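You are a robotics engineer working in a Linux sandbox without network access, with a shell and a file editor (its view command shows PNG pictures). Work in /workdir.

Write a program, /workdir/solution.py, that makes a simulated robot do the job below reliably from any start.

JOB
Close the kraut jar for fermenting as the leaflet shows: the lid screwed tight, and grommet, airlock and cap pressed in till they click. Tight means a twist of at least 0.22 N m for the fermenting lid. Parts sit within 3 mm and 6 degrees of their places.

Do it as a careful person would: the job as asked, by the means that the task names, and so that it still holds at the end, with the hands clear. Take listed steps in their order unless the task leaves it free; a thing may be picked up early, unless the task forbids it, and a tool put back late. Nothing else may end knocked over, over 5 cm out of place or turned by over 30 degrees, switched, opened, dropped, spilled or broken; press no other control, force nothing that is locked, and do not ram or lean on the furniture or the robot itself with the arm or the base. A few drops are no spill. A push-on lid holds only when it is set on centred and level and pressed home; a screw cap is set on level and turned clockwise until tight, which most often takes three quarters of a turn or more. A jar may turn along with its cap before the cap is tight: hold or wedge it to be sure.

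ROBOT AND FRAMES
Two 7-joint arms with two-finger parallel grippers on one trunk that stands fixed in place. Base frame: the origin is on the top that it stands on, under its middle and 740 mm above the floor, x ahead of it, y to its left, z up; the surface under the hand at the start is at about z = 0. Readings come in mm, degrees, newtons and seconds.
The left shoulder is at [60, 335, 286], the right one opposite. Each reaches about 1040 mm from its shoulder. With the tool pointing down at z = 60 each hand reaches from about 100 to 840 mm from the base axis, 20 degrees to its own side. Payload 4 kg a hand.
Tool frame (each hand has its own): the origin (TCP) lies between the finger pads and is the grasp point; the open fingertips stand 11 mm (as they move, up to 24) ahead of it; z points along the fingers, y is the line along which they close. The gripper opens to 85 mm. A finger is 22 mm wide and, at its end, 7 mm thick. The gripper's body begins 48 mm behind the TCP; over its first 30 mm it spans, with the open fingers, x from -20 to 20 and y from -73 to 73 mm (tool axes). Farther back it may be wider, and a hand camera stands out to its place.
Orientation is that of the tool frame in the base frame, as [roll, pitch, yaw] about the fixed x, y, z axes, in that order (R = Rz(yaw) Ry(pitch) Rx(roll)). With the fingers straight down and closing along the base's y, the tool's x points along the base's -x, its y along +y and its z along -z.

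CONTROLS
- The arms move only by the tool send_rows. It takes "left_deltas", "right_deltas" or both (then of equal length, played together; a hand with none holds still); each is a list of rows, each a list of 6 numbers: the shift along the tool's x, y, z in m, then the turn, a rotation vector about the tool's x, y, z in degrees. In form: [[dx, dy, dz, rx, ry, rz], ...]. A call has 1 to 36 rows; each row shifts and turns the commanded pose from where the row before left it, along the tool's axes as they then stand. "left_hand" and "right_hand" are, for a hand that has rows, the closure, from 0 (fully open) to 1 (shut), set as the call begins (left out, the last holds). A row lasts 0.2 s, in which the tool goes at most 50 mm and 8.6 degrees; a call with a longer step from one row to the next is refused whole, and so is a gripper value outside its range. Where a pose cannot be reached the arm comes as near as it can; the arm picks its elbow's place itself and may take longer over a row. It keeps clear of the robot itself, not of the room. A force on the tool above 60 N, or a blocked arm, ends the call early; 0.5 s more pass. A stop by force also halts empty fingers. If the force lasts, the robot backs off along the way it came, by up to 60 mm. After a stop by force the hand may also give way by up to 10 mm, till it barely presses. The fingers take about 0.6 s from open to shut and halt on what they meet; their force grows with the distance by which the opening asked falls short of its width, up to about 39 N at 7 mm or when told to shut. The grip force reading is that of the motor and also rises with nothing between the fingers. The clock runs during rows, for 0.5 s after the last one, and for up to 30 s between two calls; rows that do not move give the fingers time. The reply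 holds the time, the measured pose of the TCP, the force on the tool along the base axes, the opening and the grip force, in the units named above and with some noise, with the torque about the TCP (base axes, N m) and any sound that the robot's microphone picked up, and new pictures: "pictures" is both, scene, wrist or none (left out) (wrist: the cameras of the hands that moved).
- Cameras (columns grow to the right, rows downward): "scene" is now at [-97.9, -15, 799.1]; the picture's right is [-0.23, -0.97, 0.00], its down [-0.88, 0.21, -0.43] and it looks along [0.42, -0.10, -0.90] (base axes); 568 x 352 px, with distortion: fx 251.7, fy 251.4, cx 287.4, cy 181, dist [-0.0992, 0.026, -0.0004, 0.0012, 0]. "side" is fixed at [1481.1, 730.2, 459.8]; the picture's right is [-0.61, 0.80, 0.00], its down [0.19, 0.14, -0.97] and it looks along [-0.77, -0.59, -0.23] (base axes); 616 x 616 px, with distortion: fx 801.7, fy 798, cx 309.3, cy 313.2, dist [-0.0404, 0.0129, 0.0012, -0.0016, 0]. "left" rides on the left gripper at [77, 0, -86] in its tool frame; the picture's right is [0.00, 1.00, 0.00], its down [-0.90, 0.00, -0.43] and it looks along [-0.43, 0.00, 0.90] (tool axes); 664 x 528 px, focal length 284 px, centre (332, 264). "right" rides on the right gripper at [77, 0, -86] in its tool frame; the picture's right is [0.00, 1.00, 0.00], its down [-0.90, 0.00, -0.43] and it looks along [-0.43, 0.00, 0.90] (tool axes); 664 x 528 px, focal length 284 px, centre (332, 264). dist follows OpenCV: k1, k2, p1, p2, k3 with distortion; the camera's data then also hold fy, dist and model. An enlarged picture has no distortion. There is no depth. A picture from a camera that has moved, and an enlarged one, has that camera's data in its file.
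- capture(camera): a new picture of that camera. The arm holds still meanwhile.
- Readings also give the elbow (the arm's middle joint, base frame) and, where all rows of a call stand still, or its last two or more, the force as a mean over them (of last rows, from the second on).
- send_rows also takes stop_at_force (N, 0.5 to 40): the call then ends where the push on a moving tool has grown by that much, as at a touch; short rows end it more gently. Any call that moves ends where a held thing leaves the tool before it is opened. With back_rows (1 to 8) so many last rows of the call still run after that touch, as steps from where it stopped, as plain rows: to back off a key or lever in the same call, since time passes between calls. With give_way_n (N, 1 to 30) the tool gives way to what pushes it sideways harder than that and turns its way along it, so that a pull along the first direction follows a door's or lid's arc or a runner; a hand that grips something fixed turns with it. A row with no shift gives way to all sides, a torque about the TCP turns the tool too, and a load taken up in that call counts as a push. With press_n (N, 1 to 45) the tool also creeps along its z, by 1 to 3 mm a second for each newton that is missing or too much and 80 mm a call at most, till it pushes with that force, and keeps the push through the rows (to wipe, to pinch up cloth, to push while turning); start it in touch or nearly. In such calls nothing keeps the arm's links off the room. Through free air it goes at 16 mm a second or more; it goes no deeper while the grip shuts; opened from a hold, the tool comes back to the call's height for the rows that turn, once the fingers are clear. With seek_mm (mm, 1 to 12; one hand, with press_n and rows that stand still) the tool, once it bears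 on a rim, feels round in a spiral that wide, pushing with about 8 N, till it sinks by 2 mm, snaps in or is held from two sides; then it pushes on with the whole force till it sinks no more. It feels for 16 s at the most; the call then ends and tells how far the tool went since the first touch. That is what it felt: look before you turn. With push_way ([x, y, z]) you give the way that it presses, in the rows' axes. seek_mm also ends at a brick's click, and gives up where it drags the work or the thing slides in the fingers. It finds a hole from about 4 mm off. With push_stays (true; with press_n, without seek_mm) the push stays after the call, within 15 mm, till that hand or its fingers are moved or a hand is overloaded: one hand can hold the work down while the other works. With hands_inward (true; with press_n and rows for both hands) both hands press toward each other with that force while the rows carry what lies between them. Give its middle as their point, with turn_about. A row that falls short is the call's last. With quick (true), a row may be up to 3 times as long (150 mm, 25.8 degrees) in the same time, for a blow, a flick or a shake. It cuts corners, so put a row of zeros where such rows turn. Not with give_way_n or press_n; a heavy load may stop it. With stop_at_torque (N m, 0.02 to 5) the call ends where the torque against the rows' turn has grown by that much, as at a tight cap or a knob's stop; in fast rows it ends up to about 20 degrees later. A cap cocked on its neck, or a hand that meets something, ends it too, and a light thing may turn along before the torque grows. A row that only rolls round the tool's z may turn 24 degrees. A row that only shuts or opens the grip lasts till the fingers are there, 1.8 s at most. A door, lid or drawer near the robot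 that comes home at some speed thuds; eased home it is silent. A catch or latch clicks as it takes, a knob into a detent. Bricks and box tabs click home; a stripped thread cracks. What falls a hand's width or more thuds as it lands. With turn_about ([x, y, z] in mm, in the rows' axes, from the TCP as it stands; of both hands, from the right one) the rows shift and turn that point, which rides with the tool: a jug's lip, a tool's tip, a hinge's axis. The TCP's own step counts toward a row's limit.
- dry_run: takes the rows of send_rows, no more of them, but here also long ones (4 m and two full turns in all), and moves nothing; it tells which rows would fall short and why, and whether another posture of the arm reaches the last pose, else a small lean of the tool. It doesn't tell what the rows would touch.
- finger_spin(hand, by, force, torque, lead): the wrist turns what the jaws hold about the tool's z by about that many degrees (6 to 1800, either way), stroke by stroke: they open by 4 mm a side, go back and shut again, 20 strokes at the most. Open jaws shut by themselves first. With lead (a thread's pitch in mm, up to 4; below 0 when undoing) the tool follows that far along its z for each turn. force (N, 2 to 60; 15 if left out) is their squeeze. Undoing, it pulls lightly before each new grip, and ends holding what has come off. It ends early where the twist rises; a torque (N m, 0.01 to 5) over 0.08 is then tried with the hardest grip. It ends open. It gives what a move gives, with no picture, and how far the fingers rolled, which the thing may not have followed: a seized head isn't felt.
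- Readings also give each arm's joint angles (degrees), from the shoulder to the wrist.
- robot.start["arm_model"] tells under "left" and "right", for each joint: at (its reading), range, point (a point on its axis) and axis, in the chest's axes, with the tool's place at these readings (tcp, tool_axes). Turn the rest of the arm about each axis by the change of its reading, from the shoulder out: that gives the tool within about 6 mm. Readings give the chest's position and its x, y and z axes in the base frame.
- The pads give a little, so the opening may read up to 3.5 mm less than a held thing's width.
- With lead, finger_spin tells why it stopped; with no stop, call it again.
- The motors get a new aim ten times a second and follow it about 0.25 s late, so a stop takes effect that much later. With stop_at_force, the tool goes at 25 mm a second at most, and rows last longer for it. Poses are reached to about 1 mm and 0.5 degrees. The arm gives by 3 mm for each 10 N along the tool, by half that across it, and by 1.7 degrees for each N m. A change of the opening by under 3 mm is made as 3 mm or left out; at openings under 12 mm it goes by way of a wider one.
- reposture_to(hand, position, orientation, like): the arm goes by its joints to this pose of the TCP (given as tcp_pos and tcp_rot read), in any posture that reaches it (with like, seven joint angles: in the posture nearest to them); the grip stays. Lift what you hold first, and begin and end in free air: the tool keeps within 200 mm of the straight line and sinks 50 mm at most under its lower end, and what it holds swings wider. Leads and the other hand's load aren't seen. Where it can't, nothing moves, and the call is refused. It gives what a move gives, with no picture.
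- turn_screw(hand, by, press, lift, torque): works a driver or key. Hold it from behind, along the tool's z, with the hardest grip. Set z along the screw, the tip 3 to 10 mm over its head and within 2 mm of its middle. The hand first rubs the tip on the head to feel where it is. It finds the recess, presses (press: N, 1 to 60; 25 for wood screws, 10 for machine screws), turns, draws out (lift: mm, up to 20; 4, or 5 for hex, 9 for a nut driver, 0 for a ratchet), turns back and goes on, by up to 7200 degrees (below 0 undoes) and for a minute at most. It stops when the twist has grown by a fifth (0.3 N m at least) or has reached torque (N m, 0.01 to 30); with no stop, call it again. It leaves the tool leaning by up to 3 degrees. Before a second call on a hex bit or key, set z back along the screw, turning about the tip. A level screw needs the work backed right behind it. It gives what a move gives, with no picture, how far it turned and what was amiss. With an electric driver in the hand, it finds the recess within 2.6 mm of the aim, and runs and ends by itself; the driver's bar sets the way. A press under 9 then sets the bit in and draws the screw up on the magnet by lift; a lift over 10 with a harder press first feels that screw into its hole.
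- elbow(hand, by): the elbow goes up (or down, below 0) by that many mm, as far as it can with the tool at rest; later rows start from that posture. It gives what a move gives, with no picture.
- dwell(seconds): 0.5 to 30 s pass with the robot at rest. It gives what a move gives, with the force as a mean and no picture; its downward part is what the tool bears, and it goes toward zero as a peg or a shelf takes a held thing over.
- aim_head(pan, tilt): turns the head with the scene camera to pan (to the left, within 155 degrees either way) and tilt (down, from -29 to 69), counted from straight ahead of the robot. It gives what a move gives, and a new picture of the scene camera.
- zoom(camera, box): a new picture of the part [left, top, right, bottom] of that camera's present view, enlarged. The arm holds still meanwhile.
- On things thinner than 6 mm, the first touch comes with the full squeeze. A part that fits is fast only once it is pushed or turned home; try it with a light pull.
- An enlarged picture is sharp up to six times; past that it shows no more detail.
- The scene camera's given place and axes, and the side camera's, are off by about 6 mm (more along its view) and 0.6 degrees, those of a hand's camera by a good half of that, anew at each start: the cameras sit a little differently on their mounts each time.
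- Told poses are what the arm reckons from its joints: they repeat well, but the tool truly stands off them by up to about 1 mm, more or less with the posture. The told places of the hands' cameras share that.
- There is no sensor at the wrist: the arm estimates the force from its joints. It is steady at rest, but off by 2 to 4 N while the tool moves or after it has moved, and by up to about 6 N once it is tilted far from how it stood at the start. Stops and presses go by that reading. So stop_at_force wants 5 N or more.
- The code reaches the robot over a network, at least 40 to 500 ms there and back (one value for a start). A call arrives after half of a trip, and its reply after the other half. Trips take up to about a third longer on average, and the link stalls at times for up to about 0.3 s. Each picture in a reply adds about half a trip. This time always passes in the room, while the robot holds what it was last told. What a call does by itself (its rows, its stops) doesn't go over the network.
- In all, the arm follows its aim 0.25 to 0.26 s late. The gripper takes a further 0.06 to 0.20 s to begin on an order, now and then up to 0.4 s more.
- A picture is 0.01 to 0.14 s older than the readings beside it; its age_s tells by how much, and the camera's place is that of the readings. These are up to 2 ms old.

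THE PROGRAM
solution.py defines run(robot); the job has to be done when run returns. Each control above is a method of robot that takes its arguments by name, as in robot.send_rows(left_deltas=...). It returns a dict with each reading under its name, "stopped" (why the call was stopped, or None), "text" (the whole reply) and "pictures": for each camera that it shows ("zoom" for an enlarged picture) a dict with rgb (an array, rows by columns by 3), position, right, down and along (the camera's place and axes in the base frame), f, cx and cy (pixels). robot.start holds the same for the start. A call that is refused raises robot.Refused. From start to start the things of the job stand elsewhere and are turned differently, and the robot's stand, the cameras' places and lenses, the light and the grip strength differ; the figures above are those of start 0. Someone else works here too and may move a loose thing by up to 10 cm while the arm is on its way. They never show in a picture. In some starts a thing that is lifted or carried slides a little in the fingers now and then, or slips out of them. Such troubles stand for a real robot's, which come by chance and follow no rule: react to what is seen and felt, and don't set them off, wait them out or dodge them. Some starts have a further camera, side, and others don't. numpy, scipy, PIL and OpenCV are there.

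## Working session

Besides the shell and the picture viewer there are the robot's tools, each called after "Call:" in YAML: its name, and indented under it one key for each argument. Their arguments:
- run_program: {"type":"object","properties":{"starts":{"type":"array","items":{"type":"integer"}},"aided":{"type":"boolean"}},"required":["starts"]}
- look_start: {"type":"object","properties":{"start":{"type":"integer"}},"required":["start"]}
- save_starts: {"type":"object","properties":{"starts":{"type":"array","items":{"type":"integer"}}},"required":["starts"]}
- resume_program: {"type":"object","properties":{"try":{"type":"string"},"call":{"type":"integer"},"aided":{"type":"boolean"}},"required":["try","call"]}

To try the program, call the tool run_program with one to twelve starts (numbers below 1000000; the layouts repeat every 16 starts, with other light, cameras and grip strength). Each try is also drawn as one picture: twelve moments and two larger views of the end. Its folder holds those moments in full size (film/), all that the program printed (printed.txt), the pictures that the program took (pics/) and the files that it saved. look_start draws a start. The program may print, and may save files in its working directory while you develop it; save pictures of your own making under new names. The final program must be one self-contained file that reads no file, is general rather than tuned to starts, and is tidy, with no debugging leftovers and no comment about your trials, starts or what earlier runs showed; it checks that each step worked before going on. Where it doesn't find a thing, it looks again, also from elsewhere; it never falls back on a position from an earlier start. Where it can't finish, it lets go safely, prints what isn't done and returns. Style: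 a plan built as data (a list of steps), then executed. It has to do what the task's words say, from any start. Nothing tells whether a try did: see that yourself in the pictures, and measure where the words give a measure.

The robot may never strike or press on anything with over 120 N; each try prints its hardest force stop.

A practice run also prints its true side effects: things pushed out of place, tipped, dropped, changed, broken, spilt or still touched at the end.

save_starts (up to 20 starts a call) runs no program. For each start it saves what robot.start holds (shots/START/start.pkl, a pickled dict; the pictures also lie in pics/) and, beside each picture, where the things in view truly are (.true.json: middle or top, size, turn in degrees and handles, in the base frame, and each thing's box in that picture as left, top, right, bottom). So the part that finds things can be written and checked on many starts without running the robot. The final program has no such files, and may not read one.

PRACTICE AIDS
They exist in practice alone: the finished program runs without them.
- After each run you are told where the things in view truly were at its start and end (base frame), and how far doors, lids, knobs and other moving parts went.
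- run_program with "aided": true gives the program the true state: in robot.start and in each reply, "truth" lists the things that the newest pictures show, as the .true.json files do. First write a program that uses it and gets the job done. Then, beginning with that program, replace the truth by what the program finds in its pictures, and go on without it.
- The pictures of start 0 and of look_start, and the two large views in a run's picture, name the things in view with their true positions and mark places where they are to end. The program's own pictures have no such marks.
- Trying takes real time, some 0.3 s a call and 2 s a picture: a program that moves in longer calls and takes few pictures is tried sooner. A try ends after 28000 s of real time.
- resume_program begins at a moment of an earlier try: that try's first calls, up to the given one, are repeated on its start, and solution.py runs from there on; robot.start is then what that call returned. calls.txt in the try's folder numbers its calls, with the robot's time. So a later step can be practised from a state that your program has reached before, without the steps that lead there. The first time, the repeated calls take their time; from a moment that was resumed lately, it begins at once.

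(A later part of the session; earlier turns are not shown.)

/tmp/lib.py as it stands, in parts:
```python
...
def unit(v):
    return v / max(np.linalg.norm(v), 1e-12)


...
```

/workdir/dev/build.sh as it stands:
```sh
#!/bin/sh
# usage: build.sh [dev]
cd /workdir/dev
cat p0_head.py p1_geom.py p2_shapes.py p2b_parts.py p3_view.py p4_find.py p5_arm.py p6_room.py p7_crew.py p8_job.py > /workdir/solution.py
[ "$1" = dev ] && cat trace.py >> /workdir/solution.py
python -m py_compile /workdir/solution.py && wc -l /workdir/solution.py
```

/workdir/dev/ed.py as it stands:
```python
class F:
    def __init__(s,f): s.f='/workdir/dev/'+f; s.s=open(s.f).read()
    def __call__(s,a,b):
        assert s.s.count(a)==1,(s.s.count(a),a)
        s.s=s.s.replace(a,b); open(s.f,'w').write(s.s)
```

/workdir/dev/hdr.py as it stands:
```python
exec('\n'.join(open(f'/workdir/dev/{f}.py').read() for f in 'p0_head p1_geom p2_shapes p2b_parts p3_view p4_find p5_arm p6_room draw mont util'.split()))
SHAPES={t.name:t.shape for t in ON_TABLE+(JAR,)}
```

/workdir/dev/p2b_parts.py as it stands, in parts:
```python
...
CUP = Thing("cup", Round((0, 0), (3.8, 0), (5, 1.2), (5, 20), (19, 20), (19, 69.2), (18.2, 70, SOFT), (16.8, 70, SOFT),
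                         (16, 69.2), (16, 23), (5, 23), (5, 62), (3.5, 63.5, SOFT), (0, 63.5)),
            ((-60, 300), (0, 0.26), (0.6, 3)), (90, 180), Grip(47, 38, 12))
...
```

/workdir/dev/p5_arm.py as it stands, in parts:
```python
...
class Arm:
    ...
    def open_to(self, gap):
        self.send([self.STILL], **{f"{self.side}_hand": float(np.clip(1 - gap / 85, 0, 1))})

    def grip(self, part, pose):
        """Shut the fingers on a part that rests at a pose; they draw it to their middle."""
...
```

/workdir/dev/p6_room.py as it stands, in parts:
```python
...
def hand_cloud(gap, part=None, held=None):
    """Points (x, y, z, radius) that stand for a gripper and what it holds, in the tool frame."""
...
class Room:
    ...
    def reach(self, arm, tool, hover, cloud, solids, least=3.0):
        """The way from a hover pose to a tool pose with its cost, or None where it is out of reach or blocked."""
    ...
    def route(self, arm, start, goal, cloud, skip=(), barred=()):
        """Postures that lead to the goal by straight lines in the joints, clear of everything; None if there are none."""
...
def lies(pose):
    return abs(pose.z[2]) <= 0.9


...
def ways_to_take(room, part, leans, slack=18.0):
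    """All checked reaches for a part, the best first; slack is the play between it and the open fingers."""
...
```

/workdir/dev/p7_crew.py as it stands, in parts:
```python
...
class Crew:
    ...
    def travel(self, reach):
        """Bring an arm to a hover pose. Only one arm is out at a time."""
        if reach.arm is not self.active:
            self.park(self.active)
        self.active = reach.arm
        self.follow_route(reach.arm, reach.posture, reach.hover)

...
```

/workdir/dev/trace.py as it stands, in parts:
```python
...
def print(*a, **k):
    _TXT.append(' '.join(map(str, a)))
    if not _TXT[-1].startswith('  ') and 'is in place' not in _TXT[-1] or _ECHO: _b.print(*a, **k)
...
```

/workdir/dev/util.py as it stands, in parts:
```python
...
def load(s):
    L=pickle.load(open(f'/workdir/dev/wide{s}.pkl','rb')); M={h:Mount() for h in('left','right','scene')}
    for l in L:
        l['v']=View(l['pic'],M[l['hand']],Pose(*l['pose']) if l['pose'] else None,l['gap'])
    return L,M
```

```bash
cd /workdir; cat > dev/chk.py <<'EOF'
import pickle,glob,sys
for f in sorted(glob.glob('/workdir/runs/%s*/rec.pkl'%sys.argv[1])):
    L=pickle.load(open(f,'rb'))
    a=[i for i,l in enumerate(L) if isinstance(l[2],dict) and ('leant' in l[2].get('text','') or 'hardest' in l[2].get('text',''))]; b=[i for i,l in enumerate(L) if isinstance(l[2],str)]
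    if a or b: print(f.split('/')[-2],'leant',a,'refused',b)
EOF
python dev/chk.py 036; awk '/plan grommet/{f=1} f' runs/036_start98/trace.txt | cut -c1-170 | head -48; echo; awk '/plan cup/{f=1} f' runs/036_start99/trace.txt | grep -v "send_rows" | cut -c1-170 | head -12; grep -B4 -A6 "left the fingers" runs/036_start102/trace.txt | cut -c1-170
```

```text
036_start98 leant [] refused [460]
  #222 t516 plan grommet right cost 2 lean 0 open 46 [24. 49. -0. 66. -0. 65. -9.]
  #225 t521 measure right grommet 0.93 [613.2 -92.4   0. ] tilt 0.0 change [ 1.2 -3.9  0. ]
  #228 t528 grip grommet 17.5 44.3 [613.7 -92.4  36.5] [-0.7  0.  36.5]
     #230 reposture_to [554.8, -85.6, 168.3] F [-1.2, 1.2, 2.6] gap 0.0 thud  stopped (right hand): the held thing left the tool; the commanded pose is now the measured
grommet: the grommet left the fingers
  #243 t567 make sure grommet [ 602.3 -129.8   10. ] [ 601.1 -130.2   20. ] tilt 180.0
  #243 t567 plan grommet right cost 38 lean 45 open 40 [46. 67. -0. 49. 37. 90. 50.]
  #246 t585 measure right grommet 0.81 [ 601.3 -130.3   20. ] tilt 180.0 change [0.1 0.8 0. ]
  #249 t592 grip grommet 17.5 43.6 [ 598.6 -119.8   27.6] [-2.3  0.  13.1]
  #251 t593 in hand grommet 0.87 slid [ 2.4 -1.2 -3.1] tipped [ 1.6  4.8 -0.5] gap 17.5
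  #256 t606 in hand grommet 0.91 slid [-2.7  0.   5.4] tipped [-0.4  1.6  0.5] gap 17.5
  #261 t616 set down
  #261 t616 plan grommet left cost 6 lean 0 open 40 [ 64.  24.   0. 117.   0.  38.  86.]
  #265 t636 measure left grommet 0.84 [230.7   6.7  14. ] tilt 90.0 change [-2.7 -0.1  0. ]
  #268 t642 grip grommet 17.5 44.3 [218.   -0.7  28. ] [-14.7   0.1  14. ]
  #270 t644 in hand grommet 0.91 slid [-0.4  1.6 -0.5] tipped [-0.8  0.1 -0.5] gap 17.5
  #273 t649 in hand grommet 0.92 slid [-0.1 -1.4  0.1] tipped [ 0.6 -0.1  0. ] gap 17.5
     #276 send_rows [220.1, 3.1, 27.9] F [-0.3, -1.7, -0.7] gap 17.5   stopped in row 8 (left hand): the force on the tool changed by as much as was asked; the c
  #278 t659 set down
  #278 t659 plan grommet left cost 4 lean 0 open 40 [ 64.  24.   0. 118.  -0.  38. 146.]
  #281 t665 measure left grommet 0.85 [233.1  -5.1  14. ] tilt 90.0 change [-0.6 -0.1  0. ]
  #284 t672 grip grommet 17.5 43.4 [219.9   2.7  28.1] [-15.3  -0.   14.1]
  #286 t673 in hand grommet 0.89 slid [-0.7  0.1 -1.6] tipped [ 0.   2.1 -0.7] gap 17.5
  #288 t675 in hand grommet 0.87 slid [ 0.5  0.  -0.8] tipped [-0.   0.1 -0.1] gap 17.5
     #291 send_rows [219.8, 3.2, 25.8] F [-1.0, -0.4, 1.5] gap 17.5   stopped in row 8 (left hand): the force on the tool changed by as much as was asked; the c
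  #293 t685 set down
  #293 t685 plan grommet left cost 5 lean 0 open 40 [ 64.  24.   0. 118.  -0.  38. 146.]
  #296 t691 measure left grommet 0.87 [233.3  -5.   14. ] tilt 90.0 change [-0.4 -0.   0. ]
  #299 t697 grip grommet 17.5 43.4 [220.1   2.6  27.7] [-15.2   0.1  13.7]
  #301 t699 in hand grommet 0.92 slid [-0.3 -0.3  0.2] tipped [ 0.2 -0.3 -0.3] gap 17.5
  #303 t701 in hand grommet 0.92 slid [-0.   0.1 -0.2] tipped [ 0.   0.2 -0.4] gap 17.5
     #306 send_rows [220.2, 3.4, 28.1] F [-0.7, -0.4, 0.1] gap 17.5   stopped in row 8 (left hand): the force on the tool changed by as much as was asked; the c
  #308 t710 set down
  #308 t710 plan grommet left cost 4 lean 0 open 40 [ 64.  24.   0. 118.  -0.  38. 146.]
  #311 t716 measure left grommet 0.85 [233.5  -4.6  14. ] tilt 90.0 change [-0.1  0.4  0. ]
  #314 t723 grip grommet 17.5 44.1 [220.    3.1  27.6] [-15.6   0.   13.6]
  #316 t724 in hand grommet 0.92 slid [-0.2  0.2 -0.4] tipped [-0.1 -0.2 -0.5] gap 17.5
  #318 t726 in hand grommet 0.91 slid [-0.1 -0.4 -0.2] tipped [ 0.1 -0.  -0.2] gap 17.5
     #321 send_rows [219.7, 3.8, 27.6] F [1.3, -0.1, 1.1] gap 17.5   stopped in row 8 (left hand): the force on the tool changed by as much as was asked; the c
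  #323 t736 set down
  #323 t736 plan grommet left cost 4 lean 0 open 40 [ 64.  24.   0. 118.  -0.  38. 146.]
  #326 t742 measure left grommet 0.87 [233.   -4.5  14. ] tilt 90.0 change [-0.6  0.5  0. ]
  #329 t749 grip grommet 17.5 43.9 [219.7   3.   27.4] [-15.3  -0.   13.4]
  #331 t750 in hand grommet 0.90 slid [ 0.  -0.1 -0.2] tipped [ 0.1 -0.3 -0.3] gap 17.5
  #333 t752 in hand grommet 0.93 slid [-0.3  0.5  0.1] tipped [-0.1  0.2 -0.6] gap 17.5
     #336 send_rows [220.0, 2.6, 27.6] F [-0.4, -1.3, -0.1] gap 17.5   stopped in row 8 (left hand): the force on the tool changed by as much as was asked; the c
  #338 t761 set down
  #338 t761 plan grommet left cost 4 lean 0 open 40 [ 64.  24.   0. 118.  -0.  38. 146.]

  #236 t548 plan cup right cost 5 lean 0 open 56 [  6.  31.   0. 103.   0.  46.  26.]
  #240 t558 measure right cup 0.94 [ 462.5 -309.8   19. ] tilt 90.0 change [ 0.1 -0.1  0. ]
  #243 t566 grip cup 38.4 44.0 [ 502.7 -284.8   30.5] [-47.4   0.1  11.3]
  #251 t582 in hand cup 0.90 slid [-0.2 -0.1  0.1] tipped [-0.1 -0.4 -0.3] gap 38.4
  #253 t583 measure right grommet 0.88 [332.7 -34.8 148.2] tilt 1.2 change [-1.6  1.9  0.3]
  #256 t586 in hand cup 0.91 slid [ 0.3 -0.1  0.4] tipped [-0.  -0.1 -0. ] gap 38.4
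  #271 t618 inspect cup 0.92 [333.4 -36.7 151. ] tilt 0.2 from jar [-0.1 -0.1]
  #287 t650 inspect cup 0.93 [333.6 -37.  149.8] tilt 0.2 from jar [ 0.1 -0.4]
the cup is in place
  #287 t650 plan bell left cost 22 lean 15 open 40 [ 80.  41.   0.  82.  16.  48. 120.]
bell: the left arm has no clear way
  #288 t658 plan bell left cost 22 lean 15 open 40 [ 80.  41.   0.  82.  16.  48. 120.]
  #140 t311 plan lid right cost 26 lean 15 open 64 [22. 64. -0. 33.  2. 68. -8.]
  #145 t320 measure right lid 0.95 [799.4 -47.8   0. ] tilt 0.0 change [-1.2 -2.5  0. ]
  #148 t327 grip lid 45.9 36.6 [798.2 -48.5  46.7] [-10.9  -0.1  45.4]
     #149 send_rows [777.2, -53.8, 129.4] F [-2.0, 0.9, 0.8] gap 34.4 thud  stopped in row 3 (right hand): the held thing left the tool; the commanded pose is now the
lid: the lid left the fingers
  #162 t362 make sure lid [789.2 -12.   19. ] [788.9 -12.9   0. ] tilt 0.0
  #162 t362 plan lid right cost 27 lean 15 open 64 [23. 65.  0. 32. -2. 68.  8.]
  #165 t369 measure right lid 0.94 [788.  -13.8   0. ] tilt 0.0 change [-1.6 -0.2  0. ]
  #168 t376 grip lid 46.2 36.6 [786.5 -15.2  46.4] [-10.    0.1  45.4]
  #172 t382 in hand lid 0.88 slid [ 0.3 -0.  -0. ] tipped [-0.2  0.3 -0. ] gap 46.2
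  #174 t383 measure right seal 0.89 [438.1 -10.1 125.7] tilt 0.9 change [-0.2  0.2  0.2]
```

```bash
cd /workdir/dev; python - <<'EOF'
from ed import F
r=F('p6_room.py')
r('''        aside = -11 * R[2, 0]
        bite = min(12, (depth - (11 - abs(aside)) * abs(R[2, 0]) - (opening / 2 + 7) * abs(R[2, 1])) / -R[2, 2])
''','''        sine, cosine, below = abs(R[2, 0]) + 1e-6, -R[2, 2], depth - (opening / 2 + 7) * abs(R[2, 1])
        aside = -np.sign(R[2, 0]) * np.clip(11 - (below - grip.bite * cosine) / sine, 0, 11 * sine)
        bite = min(grip.bite, (below - (11 - abs(aside)) * sine) / cosine)
''')
r('''def ways_to_take(room, part, leans, slack=18.0):
    """All checked reaches for a part, the best first; slack is the play between it and the open fingers."""
    pose, opening, found = room.where[part], part.grip.width + slack, []
''','''def ways_to_take(room, part, pose, leans, slack=18.0):
    """All checked reaches for a part at a pose, the best first; slack is the play between it and the open fingers."""
    opening, found = part.grip.width + slack, []
''')
r('''def way_to_put(room, arm, start, part, held, goal, rise):
    """The best reach with a clear route that brings a held part down to a goal, which may turn about the upright.
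    A lying part is best left with its top toward the arm."""
''','''def can_be_righted(room, part, pose):
    return any(reach.tool.z @ pose.z < 0 and reach.cost < 45 for reach in ways_to_take(room, part, pose, (45, -45)))


def way_to_put(room, arm, start, part, held, goal, rise):
    """The best reach with a clear route that brings a held part down to a goal, which may turn about the upright.
    A part that is laid on its side has to lie so that it can be stood up next."""
''')
r('''        if reach is not None:
            outward = placed.z @ unit((placed.p - arm.chain.shoulder) * [1, 1, 0])
            reach.cost += 0.02 * np.abs(reach.posture - start).sum() + 30 * outward
''','''        if reach is not None and (part is CUP or not lies(goal) or can_be_righted(room, part, placed)):
            reach.cost += 0.02 * np.abs(reach.posture - start).sum()
''')
r('''    def route(self, arm, start, goal, cloud, skip=(), barred=()):
''','''    def route(self, arm, start, goal, cloud, skip=(), barred=(), margin=30.0):
''')
r('''            return (clear >= min([30, *touched[:, 0] - 3]) and height >= min([50, *touched[:, 1] - 3])
                    and beyond <= max(130, *at_ends[:, 2]) + 25)
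''','''            return (clear >= min([margin, *touched[:, 0] - 3]) and height >= min([margin + 20, *touched[:, 1] - 3])
                    and beyond <= max(130, *at_ends[:, 2]) + 55 - margin)
''')
r=F('p7_crew.py')
r('''            way = self.room.route(arm, arm.posture, posture, hand_cloud(arm.gap, arm.part, arm.held), [arm.part], barred)
''','''            trip = (arm, arm.posture, posture, hand_cloud(arm.gap, arm.part, arm.held), [arm.part], barred)
            way = self.room.route(*trip) or self.room.route(*trip, margin=12)
''')
r=F('p8_job.py')
r("ways_to_take(room, part, leans, slack)","ways_to_take(room, part, pose, leans, slack)")
r('''        self.travel(reach)
        arm.open_to(reach.opening)
''','''        arm.open_to(reach.opening)
        self.travel(reach)
''')
r=F('t9.py')
r("MODE=='toppled' and sum('down' in l for l in log)>2","MODE=='toppled'")
EOF
export OMP_NUM_THREADS=1; time (timeout 560 python t9.py 1 toppled 0 1 2 3 4 5  > /tmp/a.txt 2>&1 & timeout 560 python t9.py 2 toppled 8 9 10 11 12 13 > /tmp/b.txt 2>&1; wait); cat /tmp/a.txt /tmp/b.txt | sed 's/grommet:/g:/g;s/weight:/w:/g;s/bell:/b:/g;s/jar \[[^]]*\]//' | cut -c1-170
```

```text
0 weight tilt 90 [715. -67.  21.]  1s w:l12/l45 down(0) w:l7>2
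0 grommet tilt 90 [  68. -108.   14.]  24s g:l23/tight down(90) g:r10/l30 down(0) g:l7>2
0 cup tilt 180 [473. 188.  35.]  7s cup:r14/l58 down(90) cup:l6/l20>24
0 bell tilt 180 [186. -14.  16.]  28s b:r30/l45/tight down(90) b:r10/l30 down(0) b:l6>3
1 weight tilt 90 [ 650. -204.   21.]  4s w:l23/l58 down(0) w:l2>2
1 grommet tilt 180 [130. -65.  10.]  25s g:l16/l30/tight down(90) g:l19/l30 down(0) g:l2>2
1 cup tilt 180 [284. -59.  35.]  10s cup:l22/l58 down(90) cup:l4>21
1 bell tilt 90 [ 389. -150.   11.]  1s bell NO WAY
2 weight tilt 90 [ 298. -269.   21.]  7s w:l39/l30 down(0) w:l3>2
2 grommet tilt 90 [548. -95.  14.]  14s g:r40/l30 down(0) g:l3>2
2 cup tilt 180 [ 714. -300.   35.]  4s cup:r17/l58 down(90) cup:r5>20
2 bell tilt 180 [376.  20.  16.]  54s b:r11/l45/tight down(90) b:r11/l45 down(0) b:r2>2
3 weight tilt 90 [ 192. -227.   21.]  15s w:l27/tight down(90) w:l23/l45 down(0) w:r2>1
3 grommet tilt 180 [ 264. -158.   10.]  29s g:l30/l45/tight down(90) g:r23/l45 down(0) g:r2>2
3 cup tilt 180 [ 437. -358.   35.]  11s cup:l13/l58 down(90) cup:l5>34
3 bell tilt 90 [ 276. -203.   11.]  7s b:r27/l45 down(0) b:r2>2
4 weight tilt 90 [559.  64.  21.]  6s w:l4/tight down(90) w:r16/l58 down(0) w:r8>1
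4 grommet tilt 90 [295. -58.  14.]  1s grommet NO WAY
4 cup tilt 180 [ 403. -217.   35.]  4s cup:l15/l58 down(90) cup:r4>21
4 bell tilt 180 [394. 210.  16.]  32s b:r15/l58/tight down(90) b:l19/l30 down(0) b:r2>2
5 weight tilt 90 [469. 119.  21.]  3s w:l54/l30 down(0) w:r2>1
5 grommet tilt 180 [ 238. -201.   10.]  23s g:r48/l45/tight down(90) g:l14/l45 down(0) g:r2>2
5 cup tilt 180 [ 182. -254.   35.]  8s cup:l16/l58 down(90) cup:r3>21
5 bell tilt 90 [375. 167.  11.]  5s b:l46/l30 down(0) b:l2>2
8 weight tilt 90 [508.   2.  21.]  2s w:r27/l45 down(0) w:l15>3
8 grommet tilt 90 [162. -18.  14.]  6s g:l36/tight down(90) g:l18/l30 down(0) g:l2>1
8 cup tilt 180 [446. 168.  35.]  8s cup:r14/l58 down(90) cup:l8/l20>24
8 bell tilt 90 [ 446. -142.   11.]  1s bell NO WAY
9 weight tilt 90 [ 683. -144.   21.]  9s w:r6/tight down(90) w:l25/l45 down(0) w:l2>2
9 grommet tilt 180 [ 496. -130.   10.]  63s g:r30/l30/tight down(90) g:r30/l30 down(0) g:l11>2
9 cup tilt 180 [184.  93.  35.]  6s cup:r16/l58 down(90) cup:l7/l20>24
9 bell tilt 180 [ 161. -168.   16.]  19s b:r14/l45/tight down(90) b:l29/l45 down(0) b:l2>2
10 weight tilt 90 [490. 226.  21.]  4s w:l9/l30 down(0) w:l2>1
10 grommet tilt 180 [316.  55.  10.]  40s g:r27/l45/tight down(90) g:r14/l30 down(0) g:r2>2
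10 cup tilt 180 [291. 147.  35.]  6s cup:r15/l58 down(90) cup:l7/l20>24
10 bell tilt 180 [89.  4. 16.]  28s b:l41/l45/tight down(90) b:l29/l58 down(0) b:l2>2
11 weight tilt 90 [720. -23.  21.]  7s w:r14/l45 down(0) w:r2>1
11 grommet tilt 180 [338. 198.  10.]  41s g:l16/l58/tight down(90) g:r12/l45 down(0) g:r8>1
11 cup tilt 180 [143.  -2.  35.]  16s cup:r10/l45 down(90) cup:l6/l20>24
11 bell tilt 90 [626. 162.  11.]  12s b:l5/tight down(90) b:l17/l45 down(0) b:l2>2
12 weight tilt 90 [766.  23.  21.]  10s w:r18/l15/tight down(90) w:l14/l45 down(0) w:l2>2
12 grommet tilt 90 [475. 114.  14.]  6s g:r40/l45/tight down(0) g:r2>2
12 cup tilt 180 [650.   9.  35.]  5s cup:l14/l58 down(90) cup:l2>19
12 bell tilt 90 [198. 146.  11.]  2s b:r14/l45 down(0) b:r2>2
13 weight tilt 90 [514. 169.  21.]  2s w:r23/l45 down(0) w:r2>2
13 grommet tilt 90 [ 455. -133.   14.]  18s g:l34/l15/tight down(90) g:l22/l30 down(0) g:l2>2
13 cup tilt 180 [322.   7.  35.]  59s cup:l23/l45 down(90) cup:l6>21
13 bell tilt 90 [ 277. -137.   11.]  3s b:r38/l30 down(0) b:r2>2
real	6m15.338s
user	11m36.003s
sys	0m0.750s
```

```bash
cd /workdir/dev; export OMP_NUM_THREADS=1; (python t8.py 0 1 2 3 4 5 6 7 > /tmp/a.txt 2>&1 & python t8.py 8 9 10 11 12 13 14 15 > /tmp/b.txt 2>&1; wait); grep -h "NO\|LOOP\|Error\|down\|tight" /tmp/a.txt /tmp/b.txt; ./build.sh dev
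```

```text
1 8s cup:r42/l22/tight>21 bell:r30/l15>3
6 8s lid:r26/l15>3 cup:l29/tight>19
9 9s lid:r32/l30 down(0) lid:l9>2 grommet:r29/l15>2 cup:r14>23
14 19s grommet:r74/l30 down(0) grommet:l7>2 cup:r3>23 cap:l28/l15>4
1928 /workdir/solution.py
```

Call:
run_program:
  starts: [98,99,103,104,106,112,113,114,115,116]

```text
start 98: the program ran to its end; ended at 858 s after 400 calls; force stops 0; side effects: none; picture: runs/037_start98/film.png
truly, at the start (base frame, mm): stemmed press plate middle [156.0, -2.0, 20.0], turned -41.0 degrees; stoneware weight middle [255.0, -212.0, 13.0], turned -164.0 degrees; lip seal middle [392.0, 104.0, 6.0], turned 79.0 degrees; airlock bell middle [363.0, -13.0, 16.0], turned 103.0 degrees; fermenting lid middle [167.0, 173.0, 19.0], turned -111.0 degrees; rubber grommet middle [614.0, -91.0, 10.0], turned 88.0 degrees; airlock cup middle [662.0, -370.0, 19.0], turned 147.0 degrees; airlock cap middle [516.0, -11.0, 7.0], turned -49.0 degrees; square kraut jar middle [404.0, -107.0, 68.0], turned -45.0 degrees; airlock block middle [553.0, -185.0, 12.0], turned -45.0 degrees; fermenting jar leaflet middle [447.0, 310.0, 133.0], turned -44.0 degrees
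truly, at the end (base frame, mm): stemmed press plate middle [404.0, -107.0, 105.0], turned -86.0 degrees; stoneware weight middle [405.0, -107.0, 102.0], turned -143.0 degrees; lip seal middle [404.0, -108.0, 132.0], turned 85.0 degrees; airlock bell middle [363.0, -13.0, 16.0], turned 103.0 degrees; fermenting lid middle [404.0, -107.0, 141.0], turned 18.0 degrees; rubber grommet middle [404.0, -107.0, 160.0], turned 105.0 degrees; airlock cup middle [404.0, -108.0, 195.0], turned 161.0 degrees; airlock cap middle [516.0, -11.0, 7.0], turned -49.0 degrees; fermenting jar leaflet middle [447.0, 310.0, 133.0], turned -44.0 degrees; square kraut jar middle [404.0, -107.0, 68.0], turned -44.0 degrees
plate: the fingers shut to 0 mm and not on the plate
plate: it is no longer where it was
the cup does not go home
not done: cup, bell, cap
calls 401 robot t 858.0 cpu 72 heard [(267, 'snap')]

start 99: the program ran to its end; ended at 870 s after 392 calls; force stops 0; side effects: none; picture: runs/037_start99/film.png
truly, at the start (base frame, mm): stemmed press plate middle [224.0, 75.0, 20.0], turned -64.0 degrees; stoneware weight middle [133.0, -157.0, 13.0], turned -95.0 degrees; lip seal middle [411.0, 117.0, 6.0], turned -28.0 degrees; airlock bell middle [239.0, -255.0, 16.0], turned -85.0 degrees; fermenting lid middle [192.0, 248.0, 19.0], turned -20.0 degrees; rubber grommet middle [239.0, -115.0, 10.0], turned -17.0 degrees; airlock cup middle [492.0, -292.0, 19.0], turned 146.0 degrees; airlock cap middle [687.0, -162.0, 7.0], turned -137.0 degrees; fermenting jar leaflet middle [432.0, 339.0, 133.0], turned -46.0 degrees; square kraut jar middle [334.0, -37.0, 68.0], turned -45.0 degrees; airlock block middle [482.0, -115.0, 12.0], turned -45.0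 degrees
truly, at the end (base frame, mm): stemmed press plate middle [334.0, -35.0, 105.0], turned -95.0 degrees; stoneware weight middle [335.0, -34.0, 102.0], turned -83.0 degrees; lip seal middle [334.0, -36.0, 132.0], turned -44.0 degrees; airlock bell middle [333.0, -37.0, 201.0], turned -23.0 degrees; fermenting lid middle [334.0, -36.0, 141.0], turned 122.0 degrees; rubber grommet middle [334.0, -36.0, 160.0], turned 15.0 degrees; airlock cup middle [334.0, -36.0, 185.0], turned -68.0 degrees; airlock cap middle [334.0, -36.0, 217.0], turned -107.0 degrees; fermenting jar leaflet middle [432.0, 339.0, 133.0], turned -46.0 degrees; square kraut jar middle [334.0, -36.0, 68.0], turned -46.0 degrees
grommet: the fingers shut to 0 mm and not on the grommet
grommet: it is no longer where it was
the jar is closed
calls 393 robot t 869.5 cpu 80 heard [(262, 'snap'), (313, 'snap'), (383, 'snap')]

start 103: the program ran to its end; ended at 738 s after 354 calls; force stops 0; side effects: none; picture: runs/037_start103/film.png
truly, at the start (base frame, mm): stemmed press plate middle [478.0, 188.0, 20.0], turned 165.0 degrees; stoneware weight middle [448.0, 100.0, 13.0], turned 160.0 degrees; lip seal middle [556.0, -165.0, 6.0], turned -84.0 degrees; airlock bell middle [412.0, -116.0, 16.0], turned -3.0 degrees; fermenting lid middle [698.0, -13.0, 19.0], turned 40.0 degrees; rubber grommet middle [360.0, -213.0, 10.0], turned 0.0 degrees; airlock cup middle [163.0, -17.0, 19.0], turned -70.0 degrees; airlock cap middle [353.0, 133.0, 7.0], turned -91.0 degrees; square kraut jar middle [438.0, -10.0, 68.0], turned 180.0 degrees; fermenting jar leaflet middle [627.0, -342.0, 133.0], turned -180.0 degrees; airlock block middle [278.0, -60.0, 12.0], turned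 180.0 degrees
truly, at the end (base frame, mm): stemmed press plate middle [439.0, -11.0, 105.0], turned 151.0 degrees; stoneware weight middle [438.0, -11.0, 102.0], turned 134.0 degrees; lip seal middle [439.0, -10.0, 132.0], turned -53.0 degrees; airlock bell middle [439.0, -12.0, 201.0], turned 26.0 degrees; fermenting lid middle [438.0, -10.0, 141.0], turned -131.0 degrees; rubber grommet middle [438.0, -10.0, 160.0], turned 30.0 degrees; airlock cup middle [438.0, -10.0, 185.0], turned -164.0 degrees; airlock cap middle [438.0, -10.0, 217.0], turned -106.0 degrees; airlock block middle [278.0, -60.0, 12.0], turned 180.0 degrees
seal: the fingers met something on the way down
the jar is closed
calls 355 robot t 737.7 cpu 75 heard [(232, 'snap'), (278, 'snap'), (345, 'snap')]

start 104: the program ran to its end; ended at 713 s after 343 calls; force stops 0; side effects: none; picture: runs/037_start104/film.png
truly, at the start (base frame, mm): stemmed press plate middle [463.0, 46.0, 20.0], turned -153.0 degrees; stoneware weight middle [512.0, -49.0, 13.0], turned 139.0 degrees; lip seal middle [656.0, 103.0, 6.0], turned -82.0 degrees; airlock bell middle [483.0, -127.0, 16.0], turned -52.0 degrees; fermenting lid middle [738.0, -147.0, 19.0], turned 36.0 degrees; rubber grommet middle [227.0, 30.0, 10.0], turned -104.0 degrees; airlock cup middle [400.0, 151.0, 19.0], turned -99.0 degrees; airlock cap middle [125.0, -40.0, 7.0], turned 16.0 degrees; fermenting jar leaflet middle [630.0, -360.0, 133.0], turned 179.0 degrees; square kraut jar middle [388.0, -60.0, 68.0], turned 180.0 degrees; airlock block middle [228.0, -110.0, 12.0], turned 180.0 degrees
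truly, at the end (base frame, mm): stemmed press plate middle [390.0, -63.0, 105.0], turned 147.0 degrees; stoneware weight middle [390.0, -63.0, 102.0], turned 148.0 degrees; lip seal middle [388.0, -61.0, 132.0], turned -111.0 degrees; airlock bell middle [389.0, -62.0, 201.0], turned -28.0 degrees; fermenting lid middle [388.0, -60.0, 141.0], turned -121.0 degrees; rubber grommet middle [388.0, -60.0, 160.0], turned -135.0 degrees; airlock cup middle [388.0, -60.0, 185.0], turned -171.0 degrees; airlock cap middle [388.0, -60.0, 217.0], turned 46.0 degrees; square kraut jar middle [388.0, -60.0, 68.0], turned 180.0 degrees; airlock block middle [228.0, -110.0, 12.0], turned 180.0 degrees
the jar is closed
calls 344 robot t 713.1 cpu 67 heard [(214, 'snap'), (268, 'snap'), (334, 'snap')]

start 106: the program ran to its end; ended at 804 s after 356 calls; force stops 0; side effects: none; picture: runs/037_start106/film.png
truly, at the start (base frame, mm): stemmed press plate middle [719.0, 41.0, 20.0], turned 102.0 degrees; stoneware weight middle [455.0, 199.0, 13.0], turned -84.0 degrees; lip seal middle [383.0, -188.0, 6.0], turned 109.0 degrees; airlock bell middle [175.0, -31.0, 16.0], turned 90.0 degrees; fermenting lid middle [607.0, -126.0, 19.0], turned -14.0 degrees; rubber grommet middle [272.0, 116.0, 10.0], turned -62.0 degrees; airlock cup middle [362.0, 154.0, 19.0], turned -38.0 degrees; airlock cap middle [190.0, -145.0, 7.0], turned -159.0 degrees; square kraut jar middle [438.0, -10.0, 68.0], turned 180.0 degrees; airlock block middle [278.0, -60.0, 12.0], turned 180.0 degrees; fermenting jar leaflet middle [678.0, -340.0, 133.0], turned -178.0 degrees
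truly, at the end (base frame, mm): stemmed press plate middle [438.0, -12.0, 105.0], turned 72.0 degrees; stoneware weight middle [438.0, -12.0, 102.0], turned -118.0 degrees; lip seal middle [438.0, -10.0, 132.0], turned 123.0 degrees; airlock bell middle [438.0, -11.0, 201.0], turned 117.0 degrees; fermenting lid middle [438.0, -10.0, 141.0], turned 171.0 degrees; rubber grommet middle [438.0, -10.0, 160.0], turned -75.0 degrees; airlock cup middle [438.0, -10.0, 185.0], turned -174.0 degrees; airlock cap middle [438.0, -10.0, 217.0], turned -118.0 degrees; airlock block middle [278.0, -60.0, 12.0], turned 180.0 degrees
seal: the seal left the fingers
the jar is closed
calls 357 robot t 803.4 cpu 71 heard [(235, 'snap'), (281, 'snap'), (347, 'snap')]

start 112: the program ran to its end; ended at 715 s after 345 calls; force stops 0; side effects: none; picture: runs/037_start112/film.png
truly, at the start (base frame, mm): stemmed press plate middle [653.0, 164.0, 20.0], turned -170.0 degrees; stoneware weight middle [666.0, -51.0, 13.0], turned -132.0 degrees; lip seal middle [470.0, -209.0, 6.0], turned 5.0 degrees; airlock bell middle [284.0, -23.0, 16.0], turned -47.0 degrees; fermenting lid middle [547.0, -61.0, 19.0], turned 113.0 degrees; rubber grommet middle [29.0, -151.0, 10.0], turned -166.0 degrees; airlock cup middle [479.0, 106.0, 19.0], turned 65.0 degrees; airlock cap middle [180.0, 49.0, 7.0], turned -87.0 degrees; square kraut jar middle [388.0, -60.0, 68.0], turned 180.0 degrees; fermenting jar leaflet middle [576.0, -380.0, 133.0], turned 177.0 degrees; airlock block middle [228.0, -110.0, 12.0], turned 180.0 degrees
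truly, at the end (base frame, mm): stemmed press plate middle [388.0, -60.0, 105.0], turned -155.0 degrees; stoneware weight middle [388.0, -59.0, 102.0], turned -128.0 degrees; lip seal middle [389.0, -60.0, 132.0], turned 20.0 degrees; airlock bell middle [388.0, -61.0, 201.0], turned -18.0 degrees; fermenting lid middle [388.0, -60.0, 141.0], turned -59.0 degrees; rubber grommet middle [388.0, -60.0, 160.0], turned -103.0 degrees; airlock cup middle [388.0, -60.0, 185.0], turned 91.0 degrees; airlock cap middle [388.0, -60.0, 217.0], turned -117.0 degrees; square kraut jar middle [388.0, -60.0, 68.0], turned -180.0 degrees; fermenting jar leaflet middle [576.0, -380.0, 133.0], turned 177.0 degrees; airlock block middle [228.0, -110.0, 12.0], turned 180.0 degrees
the jar is closed
calls 346 robot t 714.5 cpu 72 heard [(217, 'snap'), (267, 'snap'), (336, 'snap')]

start 113: the program ran to its end; ended at 701 s after 352 calls; force stops 0; side effects: none; picture: runs/037_start113/film.png
truly, at the start (base frame, mm): stemmed press plate middle [340.0, 56.0, 20.0], turned -13.0 degrees; stoneware weight middle [661.0, -137.0, 13.0], turned -99.0 degrees; lip seal middle [500.0, -100.0, 6.0], turned -97.0 degrees; airlock bell middle [422.0, -159.0, 16.0], turned -86.0 degrees; fermenting lid middle [543.0, 99.0, 19.0], turned -13.0 degrees; rubber grommet middle [190.0, -6.0, 10.0], turned -88.0 degrees; airlock cup middle [256.0, -43.0, 19.0], turned -64.0 degrees; airlock cap middle [110.0, 119.0, 7.0], turned -154.0 degrees; square kraut jar middle [388.0, -60.0, 68.0], turned 180.0 degrees; airlock block middle [228.0, -110.0, 12.0], turned 180.0 degrees; fermenting jar leaflet middle [646.0, -382.0, 133.0], turned -179.0 degrees
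truly, at the end (base frame, mm): stemmed press plate middle [388.0, -60.0, 105.0], turned -44.0 degrees; stoneware weight middle [388.0, -60.0, 102.0], turned -67.0 degrees; lip seal middle [389.0, -60.0, 132.0], turned -97.0 degrees; airlock bell middle [390.0, -60.0, 201.0], turned -59.0 degrees; fermenting lid middle [388.0, -60.0, 141.0], turned 144.0 degrees; rubber grommet middle [388.0, -60.0, 160.0], turned -88.0 degrees; airlock cup middle [388.0, -60.0, 185.0], turned 136.0 degrees; airlock cap middle [388.0, -60.0, 217.0], turned 161.0 degrees; square kraut jar middle [388.0, -60.0, 68.0], turned 179.0 degrees; airlock block middle [228.0, -110.0, 12.0], turned 180.0 degrees
the jar is closed
calls 353 robot t 701.1 cpu 68 heard [(229, 'snap'), (276, 'snap'), (343, 'snap')]

start 114: the program ran to its end; ended at 744 s after 344 calls; force stops 0; side effects: none; picture: runs/037_start114/film.png
truly, at the start (base frame, mm): stemmed press plate middle [156.0, -2.0, 20.0], turned -41.0 degrees; stoneware weight middle [255.0, -212.0, 13.0], turned -164.0 degrees; lip seal middle [392.0, 104.0, 6.0], turned 79.0 degrees; airlock bell middle [363.0, -13.0, 16.0], turned 103.0 degrees; fermenting lid middle [167.0, 173.0, 19.0], turned -111.0 degrees; rubber grommet middle [614.0, -91.0, 10.0], turned 88.0 degrees; airlock cup middle [662.0, -370.0, 19.0], turned 147.0 degrees; airlock cap middle [516.0, -11.0, 7.0], turned -49.0 degrees; square kraut jar middle [404.0, -107.0, 68.0], turned -45.0 degrees; fermenting jar leaflet middle [447.0, 310.0, 133.0], turned -44.0 degrees; airlock block middle [553.0, -185.0, 12.0], turned -45.0 degrees
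truly, at the end (base frame, mm): stemmed press plate middle [405.0, -108.0, 105.0], turned -88.0 degrees; stoneware weight middle [405.0, -107.0, 102.0], turned -153.0 degrees; lip seal middle [405.0, -108.0, 132.0], turned 81.0 degrees; airlock bell middle [404.0, -110.0, 201.0], turned 75.0 degrees; fermenting lid middle [405.0, -107.0, 141.0], turned 16.0 degrees; rubber grommet middle [405.0, -107.0, 160.0], turned 87.0 degrees; airlock cup middle [405.0, -107.0, 185.0], turned 145.0 degrees; airlock cap middle [405.0, -107.0, 217.0], turned -49.0 degrees; fermenting jar leaflet middle [447.0, 310.0, 133.0], turned -44.0 degrees; square kraut jar middle [405.0, -107.0, 68.0], turned -46.0 degrees
the jar is closed
calls 345 robot t 743.9 cpu 67 heard [(218, 'snap'), (269, 'snap'), (335, 'snap')]

start 115: the program ran to its end; ended at 955 s after 515 calls; force stops 0; side effects: none; picture: runs/037_start115/film.png
truly, at the start (base frame, mm): stemmed press plate middle [224.0, 75.0, 20.0], turned -64.0 degrees; stoneware weight middle [133.0, -157.0, 13.0], turned -95.0 degrees; lip seal middle [411.0, 117.0, 6.0], turned -28.0 degrees; airlock bell middle [239.0, -255.0, 16.0], turned -85.0 degrees; fermenting lid middle [192.0, 248.0, 19.0], turned -20.0 degrees; rubber grommet middle [239.0, -115.0, 10.0], turned -17.0 degrees; airlock cup middle [492.0, -292.0, 19.0], turned 146.0 degrees; airlock cap middle [687.0, -162.0, 7.0], turned -137.0 degrees; fermenting jar leaflet middle [432.0, 339.0, 133.0], turned -46.0 degrees; square kraut jar middle [334.0, -37.0, 68.0], turned -45.0 degrees; airlock block middle [482.0, -115.0, 12.0], turned -45.0 degrees
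truly, at the end (base frame, mm): stemmed press plate middle [337.0, -44.0, 105.0], turned -95.0 degrees; stoneware weight middle [337.0, -43.0, 102.0], turned -83.0 degrees; lip seal middle [334.0, -38.0, 132.0], turned -89.0 degrees; airlock bell middle [335.0, -39.0, 201.0], turned -85.0 degrees; fermenting lid middle [334.0, -37.0, 141.0], turned 109.0 degrees; rubber grommet middle [334.0, -37.0, 160.0], turned 13.0 degrees; airlock cup middle [334.0, -37.0, 185.0], turned -72.0 degrees; airlock cap middle [334.0, -37.0, 217.0], turned -154.0 degrees; fermenting jar leaflet middle [432.0, 339.0, 133.0], turned -46.0 degrees; square kraut jar middle [334.0, -37.0, 68.0], turned -45.0 degrees
cup: it sits 4.3 mm off the middle, 0 degrees askew and 1.5 mm high
cup: it sits 4.4 mm off the middle, 0 degrees askew and 1.4 mm high
bell: it stands on a rim
bell: it stands on a rim
cap: it stands on a rim
cap: it stands on a rim
the jar is closed
calls 516 robot t 955.1 cpu 103 heard [(235, 'snap'), (344, 'snap'), (506, 'snap')]

start 116: the program ran to its end; ended at 19 s after 5 calls; force stops 0; side effects: none; picture: runs/037_start116/film.png
truly, at the start (base frame, mm): stemmed press plate middle [537.0, 110.0, 20.0], turned -8.0 degrees; stoneware weight middle [622.0, 31.0, 13.0], turned 27.0 degrees; lip seal middle [630.0, -179.0, 6.0], turned -48.0 degrees; airlock bell middle [426.0, 138.0, 16.0], turned 64.0 degrees; fermenting lid middle [802.0, -106.0, 19.0], turned 118.0 degrees; rubber grommet middle [320.0, -18.0, 10.0], turned 119.0 degrees; airlock cup middle [384.0, -180.0, 19.0], turned -20.0 degrees; airlock cap middle [151.0, -4.0, 7.0], turned 41.0 degrees; square kraut jar middle [438.0, -60.0, 68.0], turned 180.0 degrees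; airlock block middle [278.0, -110.0, 12.0], turned 180.0 degrees; fermenting jar leaflet middle [660.0, -374.0, 133.0], turned -179.0 degrees
truly, at the end (base frame, mm): stemmed press plate middle [537.0, 110.0, 20.0], turned -8.0 degrees; stoneware weight middle [622.0, 31.0, 13.0], turned 27.0 degrees; lip seal middle [630.0, -179.0, 6.0], turned -48.0 degrees; airlock bell middle [426.0, 138.0, 16.0], turned 64.0 degrees; fermenting lid middle [802.0, -106.0, 19.0], turned 118.0 degrees; rubber grommet middle [320.0, -18.0, 10.0], turned 119.0 degrees; airlock cup middle [384.0, -180.0, 19.0], turned -20.0 degrees; airlock cap middle [151.0, -4.0, 7.0], turned 41.0 degrees; airlock block middle [278.0, -110.0, 12.0], turned 180.0 degrees; square kraut jar middle [438.0, -60.0, 68.0], turned 180.0 degrees
the right arm was stopped (right hand): the arm was blocked; the commanded pose is now the measured one
not done: plate, weight, plate, seal, plate, lid, grommet, cup, bell, cap
calls 6 robot t 18.7 cpu 0 heard []
```

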